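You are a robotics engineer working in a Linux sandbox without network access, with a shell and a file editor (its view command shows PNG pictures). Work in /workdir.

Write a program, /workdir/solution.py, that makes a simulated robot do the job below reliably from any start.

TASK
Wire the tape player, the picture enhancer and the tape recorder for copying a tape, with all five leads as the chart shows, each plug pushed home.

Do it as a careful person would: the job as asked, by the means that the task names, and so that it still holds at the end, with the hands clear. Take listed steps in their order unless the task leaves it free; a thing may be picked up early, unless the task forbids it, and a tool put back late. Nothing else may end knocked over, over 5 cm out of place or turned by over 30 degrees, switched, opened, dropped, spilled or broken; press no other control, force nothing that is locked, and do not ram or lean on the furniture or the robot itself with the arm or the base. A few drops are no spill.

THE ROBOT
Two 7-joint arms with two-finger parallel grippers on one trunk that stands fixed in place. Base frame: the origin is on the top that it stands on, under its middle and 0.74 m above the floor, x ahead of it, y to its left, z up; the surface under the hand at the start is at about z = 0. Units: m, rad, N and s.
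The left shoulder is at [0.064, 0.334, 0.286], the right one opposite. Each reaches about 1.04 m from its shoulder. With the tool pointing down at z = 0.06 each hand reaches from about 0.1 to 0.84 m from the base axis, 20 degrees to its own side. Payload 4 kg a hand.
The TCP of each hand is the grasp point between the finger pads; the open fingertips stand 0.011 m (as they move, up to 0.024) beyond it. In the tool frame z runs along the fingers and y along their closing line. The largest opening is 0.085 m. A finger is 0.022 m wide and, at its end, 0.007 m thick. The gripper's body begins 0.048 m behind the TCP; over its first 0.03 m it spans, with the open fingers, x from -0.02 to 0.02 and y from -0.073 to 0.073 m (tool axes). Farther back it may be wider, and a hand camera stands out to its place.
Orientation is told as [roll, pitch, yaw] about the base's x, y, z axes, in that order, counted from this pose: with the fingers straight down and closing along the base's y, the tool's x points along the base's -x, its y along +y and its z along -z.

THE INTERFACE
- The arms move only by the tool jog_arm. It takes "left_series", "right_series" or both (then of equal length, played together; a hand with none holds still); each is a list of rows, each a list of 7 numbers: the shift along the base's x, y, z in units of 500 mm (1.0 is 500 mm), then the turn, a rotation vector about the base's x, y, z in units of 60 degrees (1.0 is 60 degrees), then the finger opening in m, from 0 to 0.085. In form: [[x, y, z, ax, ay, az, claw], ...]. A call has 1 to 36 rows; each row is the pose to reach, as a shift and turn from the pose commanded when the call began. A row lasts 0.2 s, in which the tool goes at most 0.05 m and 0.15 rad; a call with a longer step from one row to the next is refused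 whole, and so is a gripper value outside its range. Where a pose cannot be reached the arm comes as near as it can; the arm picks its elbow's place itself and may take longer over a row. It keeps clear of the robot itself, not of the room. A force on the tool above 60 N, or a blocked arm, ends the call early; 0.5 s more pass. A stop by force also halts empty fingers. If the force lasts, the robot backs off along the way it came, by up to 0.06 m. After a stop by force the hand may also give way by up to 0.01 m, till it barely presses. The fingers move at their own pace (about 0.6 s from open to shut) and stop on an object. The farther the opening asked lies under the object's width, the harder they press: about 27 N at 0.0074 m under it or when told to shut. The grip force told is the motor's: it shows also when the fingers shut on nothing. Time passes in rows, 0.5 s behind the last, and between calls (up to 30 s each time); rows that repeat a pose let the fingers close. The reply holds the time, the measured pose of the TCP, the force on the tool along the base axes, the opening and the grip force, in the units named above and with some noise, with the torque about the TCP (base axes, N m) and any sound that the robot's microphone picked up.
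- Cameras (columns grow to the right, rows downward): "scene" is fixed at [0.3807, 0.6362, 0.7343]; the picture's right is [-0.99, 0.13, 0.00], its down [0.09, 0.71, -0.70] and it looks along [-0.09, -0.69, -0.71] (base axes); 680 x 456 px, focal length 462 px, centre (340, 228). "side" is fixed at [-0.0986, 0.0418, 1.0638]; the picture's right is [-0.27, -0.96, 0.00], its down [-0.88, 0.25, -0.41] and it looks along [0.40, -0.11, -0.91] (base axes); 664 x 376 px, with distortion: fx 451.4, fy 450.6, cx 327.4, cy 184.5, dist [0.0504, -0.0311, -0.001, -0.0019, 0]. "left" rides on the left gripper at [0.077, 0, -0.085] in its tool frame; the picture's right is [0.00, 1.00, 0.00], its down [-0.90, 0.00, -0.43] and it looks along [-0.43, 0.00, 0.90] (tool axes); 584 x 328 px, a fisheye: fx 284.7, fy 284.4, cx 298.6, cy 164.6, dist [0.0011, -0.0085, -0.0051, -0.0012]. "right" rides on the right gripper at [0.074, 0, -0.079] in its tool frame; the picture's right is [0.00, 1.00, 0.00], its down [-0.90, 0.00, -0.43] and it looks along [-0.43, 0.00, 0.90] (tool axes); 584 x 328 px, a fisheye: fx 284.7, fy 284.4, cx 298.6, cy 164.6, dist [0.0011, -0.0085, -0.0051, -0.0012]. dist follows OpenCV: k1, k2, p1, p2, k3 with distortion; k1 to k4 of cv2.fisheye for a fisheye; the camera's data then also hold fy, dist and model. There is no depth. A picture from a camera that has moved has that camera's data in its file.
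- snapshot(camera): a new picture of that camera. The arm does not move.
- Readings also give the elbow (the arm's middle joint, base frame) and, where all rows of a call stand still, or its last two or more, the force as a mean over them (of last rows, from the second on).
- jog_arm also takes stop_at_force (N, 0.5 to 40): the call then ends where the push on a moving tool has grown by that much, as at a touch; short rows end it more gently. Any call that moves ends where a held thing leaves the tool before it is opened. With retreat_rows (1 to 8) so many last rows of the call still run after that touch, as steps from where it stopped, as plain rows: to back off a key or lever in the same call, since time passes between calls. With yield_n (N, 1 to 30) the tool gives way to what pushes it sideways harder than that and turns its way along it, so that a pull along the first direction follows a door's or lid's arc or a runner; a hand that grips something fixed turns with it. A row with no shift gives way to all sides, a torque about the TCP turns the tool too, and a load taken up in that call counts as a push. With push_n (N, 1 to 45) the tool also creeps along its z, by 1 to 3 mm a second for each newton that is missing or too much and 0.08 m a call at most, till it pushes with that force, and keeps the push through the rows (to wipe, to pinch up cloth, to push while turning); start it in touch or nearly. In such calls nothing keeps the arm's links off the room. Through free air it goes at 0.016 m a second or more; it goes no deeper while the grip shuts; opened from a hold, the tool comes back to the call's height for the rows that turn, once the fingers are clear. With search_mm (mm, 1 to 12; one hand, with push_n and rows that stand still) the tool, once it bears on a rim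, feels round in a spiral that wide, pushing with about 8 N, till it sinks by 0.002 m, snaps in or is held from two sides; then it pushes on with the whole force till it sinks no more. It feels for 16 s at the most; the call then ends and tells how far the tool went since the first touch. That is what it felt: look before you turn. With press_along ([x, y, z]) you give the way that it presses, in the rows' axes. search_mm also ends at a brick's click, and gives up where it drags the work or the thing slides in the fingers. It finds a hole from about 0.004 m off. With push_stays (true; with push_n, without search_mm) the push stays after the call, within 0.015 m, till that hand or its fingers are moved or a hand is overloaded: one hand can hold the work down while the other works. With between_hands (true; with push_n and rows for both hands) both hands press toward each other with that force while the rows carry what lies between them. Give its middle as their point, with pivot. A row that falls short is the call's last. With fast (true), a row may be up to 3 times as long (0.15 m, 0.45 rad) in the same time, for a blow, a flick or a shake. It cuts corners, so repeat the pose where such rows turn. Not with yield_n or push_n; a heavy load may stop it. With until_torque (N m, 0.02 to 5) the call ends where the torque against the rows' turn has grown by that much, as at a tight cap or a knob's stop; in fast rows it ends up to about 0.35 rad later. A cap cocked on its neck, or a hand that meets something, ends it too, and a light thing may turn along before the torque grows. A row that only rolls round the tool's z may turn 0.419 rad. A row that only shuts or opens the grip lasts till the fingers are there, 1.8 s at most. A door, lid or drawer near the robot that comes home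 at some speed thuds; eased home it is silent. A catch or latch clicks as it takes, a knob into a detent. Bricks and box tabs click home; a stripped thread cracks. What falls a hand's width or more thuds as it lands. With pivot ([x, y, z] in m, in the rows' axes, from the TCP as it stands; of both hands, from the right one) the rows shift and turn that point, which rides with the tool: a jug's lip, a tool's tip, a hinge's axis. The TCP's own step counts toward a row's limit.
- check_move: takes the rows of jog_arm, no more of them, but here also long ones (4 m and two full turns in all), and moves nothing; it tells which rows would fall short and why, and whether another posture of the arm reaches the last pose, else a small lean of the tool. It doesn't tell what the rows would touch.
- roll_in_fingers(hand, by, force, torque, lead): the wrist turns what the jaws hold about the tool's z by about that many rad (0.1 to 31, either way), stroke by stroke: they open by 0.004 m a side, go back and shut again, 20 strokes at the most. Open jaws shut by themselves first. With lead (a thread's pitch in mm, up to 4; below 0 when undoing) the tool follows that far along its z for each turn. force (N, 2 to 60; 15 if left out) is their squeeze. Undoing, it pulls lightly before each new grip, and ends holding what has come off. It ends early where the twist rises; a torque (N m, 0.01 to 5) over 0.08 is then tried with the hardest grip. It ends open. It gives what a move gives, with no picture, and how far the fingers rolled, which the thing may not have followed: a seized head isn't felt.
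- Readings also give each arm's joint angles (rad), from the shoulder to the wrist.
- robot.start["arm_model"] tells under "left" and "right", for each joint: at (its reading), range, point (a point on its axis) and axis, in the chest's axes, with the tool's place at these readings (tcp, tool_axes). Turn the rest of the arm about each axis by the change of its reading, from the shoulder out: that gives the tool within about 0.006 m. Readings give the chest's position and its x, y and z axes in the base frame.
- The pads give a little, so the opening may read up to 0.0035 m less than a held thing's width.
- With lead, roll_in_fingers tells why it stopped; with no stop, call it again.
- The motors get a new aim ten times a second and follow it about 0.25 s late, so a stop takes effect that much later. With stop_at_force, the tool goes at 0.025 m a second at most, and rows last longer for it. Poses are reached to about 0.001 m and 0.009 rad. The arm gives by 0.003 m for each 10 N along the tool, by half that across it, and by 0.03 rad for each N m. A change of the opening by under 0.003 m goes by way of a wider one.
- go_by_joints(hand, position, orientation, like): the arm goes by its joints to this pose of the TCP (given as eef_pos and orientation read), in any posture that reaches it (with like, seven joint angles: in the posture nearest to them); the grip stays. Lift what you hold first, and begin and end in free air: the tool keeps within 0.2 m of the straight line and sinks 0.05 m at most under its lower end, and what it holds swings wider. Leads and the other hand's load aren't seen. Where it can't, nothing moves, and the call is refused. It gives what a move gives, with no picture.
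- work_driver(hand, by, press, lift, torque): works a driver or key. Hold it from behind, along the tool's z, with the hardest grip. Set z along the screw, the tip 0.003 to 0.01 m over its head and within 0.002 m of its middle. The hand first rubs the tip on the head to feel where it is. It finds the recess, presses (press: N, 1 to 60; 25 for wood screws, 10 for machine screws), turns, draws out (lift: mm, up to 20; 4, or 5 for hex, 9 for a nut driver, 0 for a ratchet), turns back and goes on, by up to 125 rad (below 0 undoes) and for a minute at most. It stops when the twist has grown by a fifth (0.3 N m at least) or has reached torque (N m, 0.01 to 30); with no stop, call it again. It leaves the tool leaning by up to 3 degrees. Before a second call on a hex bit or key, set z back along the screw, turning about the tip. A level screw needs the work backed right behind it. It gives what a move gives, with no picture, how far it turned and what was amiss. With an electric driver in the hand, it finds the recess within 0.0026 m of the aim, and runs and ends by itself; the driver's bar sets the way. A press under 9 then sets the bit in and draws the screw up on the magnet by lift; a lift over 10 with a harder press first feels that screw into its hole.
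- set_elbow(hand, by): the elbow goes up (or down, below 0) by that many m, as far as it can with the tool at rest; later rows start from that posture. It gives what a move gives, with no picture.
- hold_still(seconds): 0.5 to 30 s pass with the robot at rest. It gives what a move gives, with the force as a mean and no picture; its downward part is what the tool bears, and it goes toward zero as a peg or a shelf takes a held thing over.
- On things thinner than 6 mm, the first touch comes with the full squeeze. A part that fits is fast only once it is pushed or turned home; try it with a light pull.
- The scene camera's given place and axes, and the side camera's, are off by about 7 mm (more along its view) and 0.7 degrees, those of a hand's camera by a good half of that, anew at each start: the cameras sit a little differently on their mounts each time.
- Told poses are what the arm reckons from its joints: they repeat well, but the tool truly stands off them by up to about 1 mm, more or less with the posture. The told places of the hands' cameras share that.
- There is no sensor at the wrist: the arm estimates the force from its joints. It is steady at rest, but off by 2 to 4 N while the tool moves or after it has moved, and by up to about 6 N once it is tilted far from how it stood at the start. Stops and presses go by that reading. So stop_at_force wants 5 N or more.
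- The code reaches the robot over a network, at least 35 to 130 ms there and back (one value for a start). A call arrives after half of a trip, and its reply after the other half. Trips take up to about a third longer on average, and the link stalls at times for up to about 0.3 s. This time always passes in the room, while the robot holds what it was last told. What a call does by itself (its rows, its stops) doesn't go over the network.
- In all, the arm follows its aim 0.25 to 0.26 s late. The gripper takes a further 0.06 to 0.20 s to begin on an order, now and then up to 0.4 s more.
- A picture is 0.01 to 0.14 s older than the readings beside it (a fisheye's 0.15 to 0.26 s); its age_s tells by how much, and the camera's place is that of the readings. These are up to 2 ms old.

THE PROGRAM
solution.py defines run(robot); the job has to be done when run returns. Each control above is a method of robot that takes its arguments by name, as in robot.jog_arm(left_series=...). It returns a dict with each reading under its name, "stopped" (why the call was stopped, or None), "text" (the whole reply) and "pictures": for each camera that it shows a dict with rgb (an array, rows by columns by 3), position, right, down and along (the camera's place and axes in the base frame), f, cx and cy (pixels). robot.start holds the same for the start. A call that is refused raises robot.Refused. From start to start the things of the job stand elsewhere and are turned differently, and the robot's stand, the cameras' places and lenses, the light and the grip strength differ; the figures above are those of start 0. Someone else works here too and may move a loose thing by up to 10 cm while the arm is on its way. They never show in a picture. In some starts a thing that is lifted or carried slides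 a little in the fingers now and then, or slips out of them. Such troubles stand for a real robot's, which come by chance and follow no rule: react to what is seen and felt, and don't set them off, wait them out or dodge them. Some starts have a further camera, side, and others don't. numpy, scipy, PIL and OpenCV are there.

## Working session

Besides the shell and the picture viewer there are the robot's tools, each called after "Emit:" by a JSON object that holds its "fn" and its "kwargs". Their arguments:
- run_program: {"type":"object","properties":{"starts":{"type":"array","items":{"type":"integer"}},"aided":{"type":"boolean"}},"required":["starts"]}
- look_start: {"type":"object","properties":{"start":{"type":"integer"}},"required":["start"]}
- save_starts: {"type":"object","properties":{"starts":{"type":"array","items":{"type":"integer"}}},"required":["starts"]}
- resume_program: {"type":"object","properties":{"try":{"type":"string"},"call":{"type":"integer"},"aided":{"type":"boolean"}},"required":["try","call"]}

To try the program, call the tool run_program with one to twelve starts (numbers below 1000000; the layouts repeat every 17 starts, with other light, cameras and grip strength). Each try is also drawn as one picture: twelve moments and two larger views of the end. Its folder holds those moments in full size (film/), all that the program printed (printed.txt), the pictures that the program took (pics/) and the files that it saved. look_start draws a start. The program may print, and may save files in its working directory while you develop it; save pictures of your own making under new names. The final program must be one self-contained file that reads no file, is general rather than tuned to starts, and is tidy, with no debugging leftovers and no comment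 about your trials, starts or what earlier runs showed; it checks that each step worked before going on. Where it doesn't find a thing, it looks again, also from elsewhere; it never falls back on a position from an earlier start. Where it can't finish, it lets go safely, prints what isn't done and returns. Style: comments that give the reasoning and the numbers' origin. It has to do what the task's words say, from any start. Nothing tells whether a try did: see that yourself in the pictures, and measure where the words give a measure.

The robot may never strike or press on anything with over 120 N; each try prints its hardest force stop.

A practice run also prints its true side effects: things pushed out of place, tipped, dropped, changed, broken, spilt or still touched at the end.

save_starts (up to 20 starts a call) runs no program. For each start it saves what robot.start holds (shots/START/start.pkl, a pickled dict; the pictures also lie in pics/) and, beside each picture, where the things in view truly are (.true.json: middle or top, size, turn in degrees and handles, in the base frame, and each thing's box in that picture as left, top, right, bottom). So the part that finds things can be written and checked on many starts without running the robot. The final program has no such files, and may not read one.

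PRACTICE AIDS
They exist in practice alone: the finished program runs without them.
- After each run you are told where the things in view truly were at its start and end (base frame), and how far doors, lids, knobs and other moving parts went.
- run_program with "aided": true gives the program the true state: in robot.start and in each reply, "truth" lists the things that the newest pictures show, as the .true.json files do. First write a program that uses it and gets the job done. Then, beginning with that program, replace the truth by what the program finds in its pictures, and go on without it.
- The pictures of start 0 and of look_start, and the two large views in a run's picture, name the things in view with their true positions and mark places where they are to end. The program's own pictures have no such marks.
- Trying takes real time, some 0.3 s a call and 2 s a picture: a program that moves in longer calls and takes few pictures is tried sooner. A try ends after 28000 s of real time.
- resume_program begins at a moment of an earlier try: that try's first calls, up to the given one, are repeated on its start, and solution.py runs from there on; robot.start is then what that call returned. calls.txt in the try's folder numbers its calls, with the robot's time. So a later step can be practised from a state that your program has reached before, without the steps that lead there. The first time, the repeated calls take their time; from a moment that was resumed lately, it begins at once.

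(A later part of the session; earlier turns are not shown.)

```bash
cd /workdir && ls && wc -l src/*.py && cat mk.sh && cat src/00_head.py src/10_geom.py src/20_arm.py
```

```text
__pycache__
c1.py
c2.py
c3.py
c4.py
ed.py
ev.py
exp
h1.py
k0.py
k1.py
k2.py
k3.py
k4.py
k5.py
k6.py
k7.py
k8.py
lg.sh
lib.py
mk.sh
mock.py
mont.py
p1.py
p2.py
pics
pl.py
pp.sh
rp.py
runs
seg.sh
shots
show.py
sm.py
solution.py
src
start0
t1.py
t2.py
t3.py
t4.py
t5.py
t6.py
tl.sh
tmp
vis.py
    48 src/00_head.py
    95 src/10_geom.py
   126 src/20_arm.py
    86 src/30_view.py
   205 src/40_sockets.py
   234 src/50_leads.py
   393 src/60_body.py
   402 src/70_plan.py
   460 src/80_job.py
  2049 total
#!/bin/bash
# mk.sh [exp files]: concatenates the sources (and development extras) into solution.py
cd /workdir; cat src/*.py "$@" > solution.py; python3 -m py_compile solution.py; date
"""Wires the tape player, the picture enhancer and the tape recorder as the chart shows."""
import functools
import itertools
import re
from dataclasses import dataclass, replace

import cv2
import numpy as np
from scipy import ndimage
from scipy.spatial import cKDTree
from scipy.spatial.transform import Rotation

HANDS = ("left", "right")
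OTHER = {"left": "right", "right": "left"}
EX, EY, EZ = np.eye(3)
FINGERS_DOWN = np.diag([-1.0, 1.0, -1.0])  # the tool's axes at orientation [0, 0, 0]

# The chart, line by line: the lead's colour and the two sockets that it joins.
CHART = {
    "yellow": (("player", "VIDEO OUT"), ("enhancer", "IN")),
    "green": (("enhancer", "OUT"), ("recorder", "VIDEO IN")),
    "white": (("player", "SOUND 1"), ("recorder", "SOUND 1")),
    "red": (("player", "SOUND 2"), ("recorder", "SOUND 2")),
    "blue": (("player", "PAUSE"), ("recorder", "PAUSE")),
}
LEAD_OF = {socket: colour for colour, pair in CHART.items() for socket in pair}
PARTNER = {a: b for pair in CHART.values() for a, b in (pair, pair[::-1])}

# The devices as measured (m): depth, width and height; and for each labelled socket the colour
# of its ring and how far it lies to the left of the middle. All sockets are holes in the top.
DEVICES = {
    "player": ((0.19, 0.25, 0.075), {"PAUSE": ("blue", 0.075), "SOUND 1": ("white", 0.025),
                                     "SOUND 2": ("red", -0.025), "VIDEO OUT": ("yellow", -0.075)}),
    "recorder": ((0.19, 0.25, 0.075), {"VIDEO IN": ("yellow", 0.075), "SOUND 1": ("white", 0.025),
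                                       "SOUND 2": ("red", -0.025), "PAUSE": ("blue", -0.075)}),
    "enhancer": ((0.12, 0.14, 0.060), {"IN": ("yellow", 0.03), "OUT": ("yellow", -0.03)}),
}
SOCKET_INSET = 0.040   # from a device's front to its row of sockets
RING_RADIUS = 0.011

# The leads as measured (m). A plug is a pin, a barrel, whose face comes to sit on the device,
# and a tapering sleeve from which the cable leaves.
CABLE_LENGTH = {"yellow": 0.30, "green": 0.30, "white": 0.62, "red": 0.62, "blue": 0.76}
PIN_LENGTH = {"yellow": 0.010, "green": 0.010, "white": 0.010, "red": 0.010, "blue": 0.014}
CABLE_RADIUS = 0.002
BARREL_RADIUS = 0.0065
BARREL_LENGTH = 0.026
PLUG_LENGTH = 0.038    # barrel and sleeve


# ---------------------------------------------------------------------------------------------
# Geometry
# ---------------------------------------------------------------------------------------------

def norm(v):
    return np.linalg.norm(v, axis=-1)


def unit(v):
    v = np.asarray(v, float)
    return v / np.maximum(norm(v), 1e-12)[..., None]


def turn(rotvec):
    return Rotation.from_rotvec(rotvec).as_matrix()


def rotvec(matrix):
    return Rotation.from_matrix(matrix).as_rotvec()


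def level(angle):
    """The level direction at this angle from the base's x."""
    return np.stack([np.cos(angle), np.sin(angle), np.zeros_like(angle)], -1)


def heading(v):
    return np.arctan2(v[1], v[0])


def wrap(angle):
    return (angle + np.pi) % (2 * np.pi) - np.pi


def ramp(value, zero, one):
    """0 at `zero`, 1 at `one`, linear in between and flat outside."""
    return np.clip((value - zero) / (one - zero), 0, 1)


def pose(position, axes):
    result = np.eye(4)
    result[:3, :3], result[:3, 3] = axes, position
    return result


def aligned(position, along, up):
    """The pose with its x along one direction and its z as near as can be to the other."""
    across = unit(np.cross(up, along))
    return pose(position, np.c_[along, across, np.cross(along, across)])


def shifted(frame, shift):
    return pose(frame[:3, 3] + shift, frame[:3, :3])


def outward(frame, points):
    """Points given in a frame, in the frame's parent."""
    return np.asarray(points) @ frame[:3, :3].T + frame[:3, 3]


def carried(frames, points):
    """The same for many frames at once."""
    frames = np.asarray(frames)
    return frames[..., None, :3, 3] + points @ np.swapaxes(frames[..., :3, :3], -1, -2)


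def inward(frame, points):
    """Points given in a frame's parent, in the frame."""
    return (np.asarray(points) - frame[:3, 3]) @ frame[:3, :3]


def steps_through(poses, step=0.048, angle=0.14):
    """Poses from the first (left out) through all others, in steps that a row allows."""
    result = []
    for a, b in zip(poses, poses[1:]):
        shift, swing = b[:3, 3] - a[:3, 3], rotvec(b[:3, :3] @ a[:3, :3].T)
        count = int(max(1, np.ceil(norm(shift) / step), np.ceil(norm(swing) / angle)))
        shares = np.arange(1, count + 1)[:, None] / count
        result += map(pose, a[:3, 3] + shares * shift, turn(shares * swing) @ a[:3, :3])
    return result


def box_distance(points, half):
    """Signed distance from a box that is centred on the origin."""
    x, y, z = (np.abs(points[..., i]) - half[i] for i in range(3))
    outside = np.sqrt(np.maximum(x, 0) ** 2 + np.maximum(y, 0) ** 2 + np.maximum(z, 0) ** 2)
    return outside + np.minimum(np.maximum(np.maximum(x, y), z), 0)


def segment_distance(points, a, b):
    a, b = np.asarray(a, float), np.asarray(b, float)
    share = np.clip((points - a) @ (b - a) / max((b - a) @ (b - a), 1e-12), 0, 1)
    return norm(points - a - share[..., None] * (b - a))


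# ---------------------------------------------------------------------------------------------
# The robot's shape and kinematics
# ---------------------------------------------------------------------------------------------

PAD_END = 0.0238       # how far the nearly shut fingertips stand beyond the TCP
PAD_HALF = 0.011       # half a finger's width
WRIST = (0, 0, -0.30)  # the wrist joint, in tool axes


@functools.cache
def hand_balls(gap):
    """The nearly shut hand as balls (x, y, z, radius) in tool axes, after its outline."""
    balls = []
    for sx, sy in itertools.product((-1, 1), (-1, 1)):
        balls += [(sx * x, sy * y, z, r) for x, y, z, r in (
            (0.0080, gap / 2 + 0.0035, 0.0205, 0.0037),        # fingertip
            (0.0060, gap / 2 + 0.0060, 0.0110, 0.0065),        # finger
            (0.0060, gap / 2 + 0.0060, -0.0020, 0.0068),
            (0.0080, gap / 2 + 0.0080, -0.0200, 0.0100),       # its two hinges
            (0.0050, gap / 2 + 0.0230, -0.0250, 0.0100),
            (0.0080, gap / 2 + 0.0060, -0.0400, 0.0120),       # inner link
            (0.0030, gap / 4 + 0.0350, -0.0470, 0.0130),       # outer link
            (0.0030, gap / 6 + 0.0490, -0.0680, 0.0140))]      # knuckle
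    for sy in (-1, 1):
        balls += [(0.0, sy * (gap / 2 + 0.0035), 0.0203, 0.0037),   # middle of the fingertip
                  (0.0, sy * 0.022, -0.072, 0.024),            # palm
                  (-0.042, sy * 0.010, -0.094, 0.016),         # box on the back of the hand
                  (-0.042, sy * 0.010, -0.110, 0.016),
                  (0.063, sy * 0.030, -0.153, 0.022)]          # housing on the wrist
    balls += [(0.063, 0.0, -0.153, 0.022), (0.080, 0.0, -0.097, 0.026)]   # ... and the camera
    balls += [(0.0, 0.0, z, 0.041) for z in (-0.115, -0.15, -0.185, -0.22)]
    return np.array(balls)


# The same, coarsely, for keeping well away from things.
HAND_HULL = np.array([(0, 0, -0.21, 0.043), (0, 0, -0.16, 0.043), (-0.008, 0, -0.11, 0.05),
                      (0.058, 0.022, -0.153, 0.03), (0.058, -0.022, -0.153, 0.03),
                      (0.08, 0, -0.097, 0.027), (0, 0.04, -0.06, 0.035), (0, -0.04, -0.06, 0.035),
                      (0, 0, -0.005, 0.03)])


class Arm:
    """One arm's kinematics, for many postures at a time."""

    # The links as balls: (joints before it, between which joints, share of the way, radius).
    LINKS = ([(1, 0, 1, s, 0.052) for s in (-0.9, -0.45, 0.0, 0.45)] + [(1, 0, 1, 1.0, 0.072)]
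             + [(2, 1, 3, s, 0.058) for s in (0.2, 0.35, 0.5, 0.65, 0.8)] + [(3, 1, 3, 1.0, 0.072)]
             + [(4, 3, 5, s, 0.052) for s in (0.25, 0.45, 0.65, 0.82)] + [(5, 3, 5, 1.0, 0.058)]
             + [(6, 5, 6, 0.3, 0.045)])
    COLUMN = 5   # so many of these balls make up the column that carries the shoulder

    def __init__(self, model, chest):
        self.at = np.array(model["at"])
        self.low, self.high = np.array(model["range"]).T
        self.points = outward(chest, model["point"])
        self.axes = unit(np.array(model["axis"]) @ chest[:3, :3].T)
        self.tool = chest @ pose(model["tcp"], turn(rotvec(np.array(model["tool_axes"]).T)))
        self.skew = np.array([np.cross(np.eye(3), a) for a in self.axes])
        self.radii = np.array([link[4] for link in self.LINKS])

    def forward(self, q):
        """For postures q (n x 7): a point on each joint's axis, the axes and the tool's pose."""
        n = len(q)
        axes, origin = np.tile(np.eye(3), (n, 1, 1)), np.zeros((n, 3))
        points, directions = np.empty((n, 7, 3)), np.empty((n, 7, 3))
        for i in range(7):
            points[:, i], directions[:, i] = axes @ self.points[i] + origin, axes @ self.axes[i]
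            angle, k = (q[:, i] - self.at[i])[:, None, None], self.skew[i]
            axes = axes @ (np.eye(3) + np.sin(angle) * k + (1 - np.cos(angle)) * (k @ k))
            origin = points[:, i] - axes @ self.points[i]
        tool = np.tile(np.eye(4), (n, 1, 1))
        tool[:, :3, :3], tool[:, :3, 3] = axes @ self.tool[:3, :3], axes @ self.tool[:3, 3] + origin
        return points, directions, tool

    def follow(self, q, goal, rounds):
        """Goes toward the goal poses with the least joint motion, as the real arm does.
        Gives the postures and what is left to go."""
        goal = np.broadcast_to(goal, (len(q), 4, 4))
        for done in range(rounds + 1):
            points, directions, tool = self.forward(q)
            swing = 0.5 * np.cross(tool[:, :3, :3], goal[:, :3, :3], axis=1).sum(2)
            error = np.concatenate([goal[:, :3, 3] - tool[:, :3, 3], 0.3 * swing], 1)
            if done == rounds:
                return q, np.abs(tool - goal).max((1, 2))
            jac = np.concatenate([np.cross(directions, tool[:, None, :3, 3] - points),
                                  0.3 * directions], 2)
            gram = jac.transpose(0, 2, 1) @ jac + 1e-5 * np.eye(6)
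            step = (jac @ np.linalg.solve(gram, error[..., None]))[..., 0]
            q = q + step / np.maximum(1, np.abs(step).max(1, keepdims=True) / 0.5)

    def slack(self, q):
        """How far the joint that is nearest to its end is from it."""
        return np.minimum(q - self.low, self.high - q).min(-1)

    def wrist(self, tools):
        return tools[..., :3, 3] - tools[..., :3, 2] * norm(self.tool[:3, 3] - self.points[5])

    def span(self, tools):
        """From the shoulder to the wrist; the elbow's range allows 0.28 to 0.73 m."""
        return norm(self.wrist(np.asarray(tools)) - self.points[1])

    def postures(self, goals):
        """Postures with the elbow up that reach the goals: (index of the goal, posture)."""
        seeds = []
        for goal in goals:
            facing = heading(self.wrist(goal) - self.points[0]) * np.sign(self.axes[0][2])
            seeds += [(facing + swivel, 0.5 + 0.2 * abs(swivel), 1.3 * swivel, 1.7, roll, bend, 0)
                      for swivel in (-1.3, -0.8, -0.4, 0, 0.4, 0.8, 1.3)
                      for roll, bend in ((0, 1.0), (0, -0.8), (1.5, 1.0), (-1.5, 1.0))]
        index = np.repeat(np.arange(len(goals)), len(seeds) // len(goals))
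        q, goals = np.array(seeds), np.array(goals)[index]
        _, directions, tool = self.forward(q)
        q[:, 6] = np.arctan2((np.cross(tool[:, :3, 1], goals[:, :3, 1]) * directions[:, 6]).sum(1),
                             (tool[:, :3, 1] * goals[:, :3, 1]).sum(1))
        q, left = self.follow(q, goals, 14)
        q = wrap(q)
        good = (left < 1e-3) & (self.slack(q) > 0)
        index, q = index[good], q[good]
        _, distinct = np.unique(np.c_[index, np.round(q / 0.5)], axis=0, return_index=True)
        return index[distinct], q[distinct]

    def link_centres(self, points):
        return np.stack([points[:, a] + s * (points[:, b] - points[:, a])
                         for _, a, b, s, _ in self.LINKS], 1)
```

```bash
cd /workdir && cat src/80_job.py
```

```text
# ---------------------------------------------------------------------------------------------
# The job
# ---------------------------------------------------------------------------------------------

# From the middle of the row outward: so no finished lead hangs over a socket that is still
# empty, and the hand, which ends up on the outer side, meets no standing plug.
ORDER = [("player", "VIDEO OUT"), ("enhancer", "IN"), ("recorder", "VIDEO IN"), ("enhancer", "OUT"),
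         ("player", "SOUND 2"), ("recorder", "SOUND 1"), ("player", "SOUND 1"), ("recorder", "SOUND 2"),
         ("player", "PAUSE"), ("recorder", "PAUSE")]
MOST_TRIES = 14        # for each socket
MOST_TIME = 5000       # s; a job without mishaps takes about 600
TUG = 11               # N; a free lead pulls with under 1 N, but the reading drifts by up to 6


class Job:
    def __init__(self, robot):
        self.body, self.room, self.first_places = Body(robot), None, None
        self.sighted = {colour: [] for colour in CHART}   # free plugs, roughly, as last seen
        self.tries = dict.fromkeys(ORDER, 0)
        self.setbacks = dict.fromkeys(ORDER, 0)
        self.missed = np.zeros(3)
        self.caught = set()   # colours of the leads that resisted a carry
        self.hemmed = set()   # sockets whose plug could not be got at
        self.unsure = set()   # sockets to look at
        self.loose = []       # sockets whose plug may have popped, the likeliest first
        self.strained = set()   # sockets whose plug was tugged at: it creeps up to 4 mm before it pops

    # Looking

    def find_devices(self):
        body, views = self.body, list(self.body.first_views)
        for hand in HANDS:
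            body.grip(hand, READY_GAP)
        for pan in (0.3, -0.6, 0.3, None):
            devices = {name: fit_device(name, [ring for view in views for ring in find_rings(view, size[2])])
                       for name, (size, _) in DEVICES.items()}
            if all(devices.values()):
                break
            if pan is None:
                raise Setback("not all three devices were found")
            for hand in HANDS:   # back and up from where they start, the hands meet nothing
                tool = body.tool(hand)
                goal = pose(tool[:3, 3] + [-0.035, 0, 0.02], turn(pan * EX) @ tool[:3, :3])
                body.jog(hand, steps_through([tool, goal, goal]))
                views.append(body.view(hand))
        self.room = body.room = Room(devices, [arm.points[0] * [1, 1, 0] for arm in body.arms.values()])
        self.first_places = {name: device.place for name, device in devices.items()}
        body.tracker = Tracker(body.cameras, devices)
        for view in views:
            body.tracker.learn(view)

    def note_plugs(self, view, colours):
        for colour in colours:
            for plug in spot_plugs(view, colour, self.room):
                same = [p for p in self.sighted[colour] if norm(p.centre - plug.centre) < 0.03]
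                self.forget(plug, 0.03)
                self.sighted[colour].append(max(same + [plug], key=lambda p: p.match))

    def forget(self, plug, within):
        self.sighted[plug.colour] = [p for p in self.sighted[plug.colour] if norm(p.centre - plug.centre) > within]

    def survey(self, ahead, aside, colours):
        """Looks down on a part of the table, counted from the middle of the enhancer."""
        target = self.room.devices["enhancer"].frame[:3, 3] + [ahead, aside, 0]
        eyes = [np.array([x, target[1] - share * aside, z]) for share in (0, 0.2) for z in (0.38, 0.44)
                for x in np.clip(target[0] + np.array([-0.04, 0.04]), 0.22, 0.4)]
        view = self.body.look_at("left" if aside > 0 else "right", target, eyes, (EX, -EX))
        if view:
            self.note_plugs(view, colours)

    def close_views(self, guess):
        """Two pictures from either side of the plug: a cable shows its height only across it."""
        along, target = level(heading(guess.axis)), guess.point(0.03)
        hands = HANDS if target[1] + 0.15 * along[1] > 0 else HANDS[::-1]
        views, sides = [], (-20, 20)
        for _ in range(2):
            spares = (sides[0] + 12, sides[1] - 12, sides[0] - 15, sides[1] + 15)
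            for distances, hand, angles in itertools.product(((0.2, 0.25, 0.3), (0.35, 0.4)), hands, (sides, spares)):
                view = None
                for distance in distances:
                    eyes = [target + distance * unit(turn(angle * along) @ EZ + slant * along)
                            for angle in np.radians(angles) for slant in (-0.3, 0, 0.3)]
                    view = view or self.body.look_at(hand, target, [e for e in eyes if self.room.in_sight(e, guess.centre)])
                if view:
                    views.append(view)
                    sight = view.eye - target
                    sides = np.degrees(np.arctan2(sight @ np.cross(along, EZ), sight[2])) + np.array([-40, 40])
                    break
        return views

    def find_plug(self, socket):
        """A free plug of the socket's lead, measured from close by, with the pictures. If both
        are free it takes the one at the socket's end of the lead."""
        colour, here, there = LEAD_OF[socket], self.room.socket(socket), self.room.socket(PARTNER[socket])
        side, free, checked = np.sign(here[1] - there[1]), 2 - (PARTNER[socket] in self.room.seated), []
        parts = [(ahead, aside * side) for ahead, aside in (
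            (-0.17, 0.2), (-0.17, -0.2), (-0.1, 0.42), (-0.1, -0.42), (0, 0.12), (0, -0.12),
            (-0.3, 0.1), (-0.3, 0.5), (-0.3, -0.5), (0.03, 0.4), (0.03, -0.4))]

        def credit(plug):
            return plug.match - 0.15 * sum(norm(plug.centre - place) < 0.04 for place in checked)

        def fitness(plug):
            return side * (0.03 * plug.axis[1] + 0.3 * np.clip(plug.centre[1] - (here[1] + there[1]) / 2, -0.3, 0.3))

        for _ in range(25):
            # The more of the table has been searched, the poorer a guess is worth a close look.
            early = len(parts) > 7
            likely = [p for p in self.sighted[colour] if credit(p) > (0.42 if early else 0.3 if parts else 0.18)]
            guess = max(likely, default=None, key=lambda p: min(credit(p), 0.5) + fitness(p))
            if guess is None or (early and len(likely) < free and fitness(guess) < 0):
                if not parts:
                    break
                self.survey(*parts.pop(0), [colour])
                continue
            self.forget(guess, 0.05)
            checked.append(guess.centre)
            views = self.close_views(guess)
            plug = locate_plug(views, colour, guess.centre, self.room) if len(views) == 2 else None
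            if plug is None:
                for view in views:
                    self.note_plugs(view, [colour])
                continue
            self.forget(plug, 0.05)
            self.sighted[colour].append(replace(plug, match=0.8))
            if norm(plug.centre - guess.centre) < 0.08 and abs(plug.axis @ unit(views[0].eye - views[1].eye)) < 0.75:
                return settled(plug, self.room), views
        raise Setback(f"no free {colour} plug was found")

    def review(self):
        """Looks down on the unsure sockets of one device. Where no hole shows from any of three
        sides, a plug stands."""
        body, room, name = self.body, self.room, min(self.unsure)[0]
        covered = [socket for socket in self.unsure if socket[0] == name]
        self.unsure -= set(covered)
        for slant in ((-0.3, 0), (-0.1, 0.35), (-0.6, -0.3)):
            target = np.mean([room.socket(socket) for socket in covered], 0)
            hands = HANDS if target[1] > 0 else HANDS[::-1]
            eyes = [target + distance * unit([*slant, 1]) for distance in (0.26, 0.3, 0.34)]
            view = body.look_at(hands[0], target, eyes, (EX, -EX)) or body.look_at(hands[1], target, eyes)
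            for socket in [s for s in covered if view and seen_empty(view, room.socket(s))]:
                covered.remove(socket)
                if socket in room.seated:
                    del room.seated[socket]
                    self.strained |= {PARTNER[socket]} & set(room.seated)
            if not covered or (self.all_snapped() and set(covered) <= set(room.seated)):
                return
        for socket in set(covered) - set(room.seated):
            room.seated[socket] = room.front(socket)
            self.loose.insert(0, socket)

    def all_snapped(self):
        return self.body.snaps - self.body.pops >= len(self.room.seated)

    # Handling

    def get_ready(self, carry):
        """Brings the hand aloft over the lead, in a posture that lasts through the carry."""
        body, hand = self.body, carry.hand

        def hindered():
            return body.rehearse(hand, body.joints(hand)[None], [carry.path])[0] < -0.003

        if body.rehearse(hand, carry.posture[None], [carry.path])[0] < 0.003:
            body.park(OTHER[hand])
        body.reach(hand, carry.posture)
        if hindered():
            body.park(OTHER[hand])
        if hindered():
            body.go_by_joints(hand, body.route(hand, [carry.posture]))
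        if hindered():
            raise Setback(f"the {hand} arm has no room for the carry")

    def take(self, carry, plug):
        body, hand, grasp = self.body, carry.hand, carry.grasp
        body.opening[hand] = grasp.gap
        body.move(hand, *carry.way_in[:2], step=0.025)
        view = body.view(hand)
        if grasp.station < BARREL_LENGTH and view.shows(plug.centre):
            again = refine_plug([view], plug, lying=True)
            if (again.match < 0.15 or norm(again.centre - plug.centre) > 0.008) and not self.seen_twice(plug):
                raise Setback("the plug is not where it was measured")
        # A cable is so thin that the fingertips have to graze what it lies on.
        goal = shifted(grasp.tool, -0.001 * (grasp.station > BARREL_LENGTH) * grasp.frame[:3, 2])
        body.move(hand, goal, step=0.004, stop_at_force=9)
        if norm((body.tool(hand) - goal)[:3, 3]) > 0.0035:
            raise Setback("the fingers came down on something")
        body.grip(hand, 0.0)
        self.check_hold(carry)

    def seen_twice(self, plug):
        """Whether the plug was missed at this same place before, and yet was found there again."""
        before, self.missed = self.missed, plug.centre
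        return norm(plug.centre - before) < 0.004

    def check_hold(self, carry):
        gap = self.body.gap(carry.hand)
        # On the barrel, or else on the cable or the sleeve; the pads give a little.
        least, most = (0.0112, 0.015) if carry.grasp.station < BARREL_LENGTH else (0.0008, 0.014)
        if not least < gap < most:
            raise Setback(f"the fingers, {1000 * gap:.1f} mm apart, do not hold the lead as they should")

    def push_home(self, carry, socket):
        """Pushes the held plug in until it snaps."""
        body, hand = self.body, carry.hand
        body.view(hand)   # the rings, from close by, set the socket's place right
        shift = self.room.socket(socket) + GRIP_STATION * EZ - carry.end[:3, 3]
        if norm(shift) > 0.01:
            raise Setback("the device has moved")
        over, home = shifted(carry.way[-1], shift), shifted(carry.way_out[0], shift)
        body.move(hand, over)
        heard = body.snaps
        body.move(hand, shifted(home, -0.008 * EZ), step=0.002, stop_at_force=15)
        for options in ({"push_n": 16, "search_mm": 5}, {"push_n": 24}):
            if body.snaps == heard:
                self.check_hold(carry)
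                body.jog(hand, [body.tool(hand)] * 2, press_along=[0, 0, -1], **options)
        if body.snaps == heard:
            raise Setback("the plug did not snap in")
        self.bear_down(hand)

    def bear_down(self, hand):
        """After a stop the hand gives way, which draws a plug up to 2 mm back out of its seat."""
        self.body.jog(hand, [self.body.tool(hand)] * 2, press_along=[0, 0, -1], push_n=18)

    def let_go(self, carry):
        self.body.grip(carry.hand, READY_GAP)
        self.body.move(carry.hand, *carry.way_out[1:], step=0.015)

    def carry_out(self, carry, plug, socket=None):
        """Makes the carry: into the socket, or else onto its resting place. After a mishap it
        lays the lead back where it was."""
        body, hand = self.body, carry.hand
        self.get_ready(carry)
        gone = []
        try:
            self.take(carry, plug)
            for part in (carry.way[:1], carry.way[1:]):
                gone += part
                stopped = body.move(hand, *part, step=0.02, stop_at_force=TUG)
                self.check_hold(carry)
                if stopped:
                    self.caught.add(plug.colour)
                    self.strained |= set(CHART[plug.colour]) & set(self.room.seated)
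                    raise Setback("the lead is caught")
            if socket:
                self.unsure.add(socket)
                self.push_home(carry, socket)
                self.unsure.remove(socket)
                self.room.seated[socket] = -carry.end[:3, 2]
            else:
                body.move(hand, carry.way_out[0], step=0.004, stop_at_force=7)
        except Setback:
            if body.gap(hand) < 0.0008:
                self.forget(plug, 0.05)
            self.lay_back(carry, gone)
            raise
        self.forget(plug, 0.05)
        self.let_go(carry)

    def press(self, socket):
        """Takes hold of a plug that stands in its socket, and pushes it home."""
        if socket not in self.room.seated:
            return
        body, lean = self.body, self.room.seated.pop(socket)   # it is no obstacle to this hold
        plug = Plug(LEAD_OF[socket], self.room.socket(socket) + 0.018 * EZ, -EZ)
        carry = Planner(body, plug, plug.tail, None, 0).pressing(socket)
        self.room.seated[socket] = lean
        if carry is None:
            raise Setback(f"no way to press the {LEAD_OF[socket]} plug")
        self.get_ready(carry)
        try:
            body.move(carry.hand, *carry.way_in[:2], step=0.025)
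            body.move(carry.hand, carry.way_in[2], step=0.004, stop_at_force=7)
            body.grip(carry.hand, 0.0)
            if body.gap(carry.hand) < 0.006:   # something else covered the hole
                del self.room.seated[socket]
            self.check_hold(carry)
            self.bear_down(carry.hand)
        finally:
            self.let_go(carry)

    def lay_back(self, carry, gone):
        body, hand = self.body, carry.hand
        if gone and body.gap(hand) > 0.0008:
            reached = np.argmin([np.abs(tool - body.tool(hand)).max() for tool in gone])
            body.jog(hand, steps_through([body.tool(hand), *gone[reached::-1], carry.way_in[1]], 0.02))
            body.jog(hand, steps_through([body.tool(hand), carry.grasp.tool], 0.004), stop_at_force=7)
        body.grip(hand, max(READY_GAP, carry.grasp.gap))
        body.jog(hand, steps_through([body.tool(hand), body.aloft(body.tool(hand))], 0.02))

    def study(self, socket):
        plug, views = self.find_plug(socket)
        return Planner(self.body, plug, trace_cable(views, plug.colour, plug.tail, self.room), Ground(views, plug, self.room),
                       min(0.3 * self.setbacks[socket], 1.5))

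    def unpin(self, socket):
        """Frees the socket's lead if a device stands on it; tells whether one did."""
        pins = []
        for end in (socket, PARTNER[socket]):
            if end not in self.room.seated and not any(depth > 0 for depth, *_ in pins):
                planner = self.study(end)
                pin = planner.pinned()
                if pin:
                    pins.append((inward(pin[0].frame, planner.plug.centre)[0] + pin[0].size[0] / 2, planner, pin))
        # Pulled by the end that lies further back, the cable peels out; by the other, it jams.
        for _, planner, pin in sorted(pins, key=lambda found: -found[0]):
            plan = planner.freeing(*pin)
            if plan:
                moved = norm((pin[0].place - self.first_places[pin[0].name])[:2])
                self.free(planner.plug, *plan, 0.04 - moved)   # a device is to stay within 0.05 m
                return True
        return False

    def free(self, plug, brace, carry, leeway):
        """Draws the cable out from under a device, which the other hand holds back."""
        body, helper = self.body, brace.hand
        body.park(carry.hand)
        body.reach(helper, brace.aloft)
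        body.go_by_joints(helper, [brace.aloft])
        body.opening[helper], body.bracing = 0.0, helper
        try:
            body.move(helper, brace.way_in[1], step=0.02)
            body.move(helper, brace.way_in[2], step=0.004, stop_at_force=7)
            self.get_ready(carry)
            try:
                self.take(carry, plug)
                self.forget(plug, 0.05)
                self.peel(brace, carry, leeway)
            finally:
                self.lay_back(carry, [])
        finally:
            body.opening[helper], body.bracing = READY_GAP, None
            near = shifted(body.tool(helper), (brace.way_in[1] - brace.way_in[2])[:3, 3])
            body.jog(helper, steps_through([body.tool(helper), near, body.aloft(near)], 0.02))

    def peel(self, brace, carry, leeway):
        """Keeps the cable taut, and as long as it is stuck, pushes the device's front back and up,
        which takes its weight off. The plug would slip from the fingers at 18 N."""
        body, hand, helper = self.body, carry.hand, brace.hand
        rest, touch = body.force(hand), body.tool(helper)
        path, pushes = steps_through([body.tool(hand), *carry.way], 0.005, 0.05), 0
        push = 0.003 * unit((brace.way_in[2] - brace.way_in[1])[:3, 3]) + 0.0011 * EZ
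        for before, after in zip(path, path[1:]):
            while norm(body.force(hand) - rest) > 12:
                if pushes == 24 or norm((body.tool(helper) - touch)[:2, 3]) > leeway:
                    raise Setback("the cable is still stuck")
                body.jog(helper, [shifted(body.tool(helper), push)])
                pushes += 1
            if body.gap(hand) < 0.0008:
                raise Setback("the lead slipped from the fingers")
            body.jog(hand, [body.tool(hand) @ np.linalg.inv(before) @ after])

    def follow_cable(self, socket):
        """A planner for the cable that leaves the plug in this socket, as far as it can be seen."""
        body, room, colour = self.body, self.room, LEAD_OF[socket]
        cable = Plug(colour, room.socket(socket) + BARREL_LENGTH / 2 * EZ, -EZ).tail
        while len(cable) * CABLE_STEP < CABLE_LENGTH[colour]:
            target, views = cable[-1] + 0.04 * unit(cable[-1] - cable[-2]), []
            for slant in ((-0.5, 0), (0, 0.4), (0, -0.4)):
                eyes = [target + distance * unit([slant[0] + nearer, slant[1], 1])
                        for distance in (0.24, 0.3, 0.36) for nearer in (0, -0.2)]
                first, second = HANDS if target[1] > 0 else HANDS[::-1]
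                views.append(body.look_at(first, target, eyes) or body.look_at(second, target, eyes))
            views = [view for view in views if view]
            if len(views) < 2:
                raise Setback(f"the {colour} cable is out of sight")
            more = trace_cable(views, colour, cable[-2:], room)
            cable = np.r_[cable, more[1:]]
            if len(more) < 25:
                break
        cable = cable[:int(CABLE_LENGTH[colour] / CABLE_STEP)][::-1]
        axis = unit(cable[0] - cable[1])
        end = Plug(colour, cable[0] + (PLUG_LENGTH - BARREL_LENGTH / 2) * axis, axis)
        return Planner(body, end, cable, Ground(views, end, room), 0.5)

    def advance(self, socket):
        """Seats a plug in the socket, or moves it to where that can be done next time."""
        colour, partner = LEAD_OF[socket], PARTNER[socket]
        if colour in self.caught:
            self.caught.remove(colour)
            if self.unpin(socket):
                return
        if socket in self.hemmed and partner in self.room.seated:
            self.hemmed.remove(socket)
            planner = self.follow_cable(partner)
            carry = planner.swinging(partner)
            if carry:
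                self.carry_out(carry, planner.plug)
                self.sighted[colour] = []
                return
        self.hemmed.add(socket)
        planner = self.study(socket)
        plug = planner.plug
        seating = planner.seating(socket)
        shifting = planner.shifting(socket) if seating is None or self.tries[socket] % 4 == 0 else None
        carry = shifting or seating
        if carry is None:
            raise Setback(f"no way to take the {plug.colour} plug where it lies")
        if self.setbacks[socket] % 4:
            self.hemmed.remove(socket)
        self.carry_out(carry, plug, None if shifting else socket)
        self.hemmed.discard(socket)
        # The plug at the other end is drawn along once the cable is taut.
        end = carry.end[:3, 3]
        reach = CABLE_LENGTH[plug.colour] - (0 if shifting else 0.12)
        for other in self.sighted[plug.colour]:
            pull = (end - other.centre) * [1, 1, 0]
            other.centre = other.centre + unit(pull) * max(0, norm(pull) - reach)
        if shifting:
            axis = carry.end[:3, 0]
            self.sighted[plug.colour].append(Plug(plug.colour, end + (carry.grasp.station - 0.013) * axis, axis, 1.0))

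    def work(self):
        self.find_devices()
        for aside in (-0.36, -0.15, 0.36, 0.15):
            self.survey(-0.17, aside, CHART)
        body, seated, pops, finished = self.body, self.room.seated, 0, False
        while True:
            left = [s for s in ORDER if s not in seated and self.tries[s] < MOST_TRIES
                    and body.reading["time"] < MOST_TIME]
            if body.pops > pops or not (left or finished):
                self.unsure |= set(seated)
                self.loose = list(seated)[::-1]
            pops, finished = body.pops, not left
            try:
                if self.unsure:
                    self.review()
                elif self.loose and not self.all_snapped():
                    self.press(self.loose.pop(0))
                elif left:
                    # A socket that gives trouble waits, as other moves may free its lead.
                    socket = min(left, key=lambda s: ORDER.index(s) + 0.4 * self.setbacks[s])
                    self.tries[socket] += 1
                    self.setbacks[socket] += 1
                    self.advance(socket)
                    self.setbacks[socket] -= 1
                elif self.strained:
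                    self.press(self.strained.pop())
                else:
                    return
            except Setback as setback:
                print(f"Setback: {setback}.")


def run(robot):
    job = Job(robot)
    try:
        job.work()
        for hand in HANDS:
            job.body.park(hand)
    except Setback as setback:
        print(f"Stopped: {setback}.")
    undone = [socket for socket in ORDER if job.room is None or socket not in job.room.seated]
    for device, label in undone:
        print(f"Not done: the {LEAD_OF[device, label]} lead is not in the {device}'s {label}.")
    if not undone:
        print("All ten plugs are home.")
```

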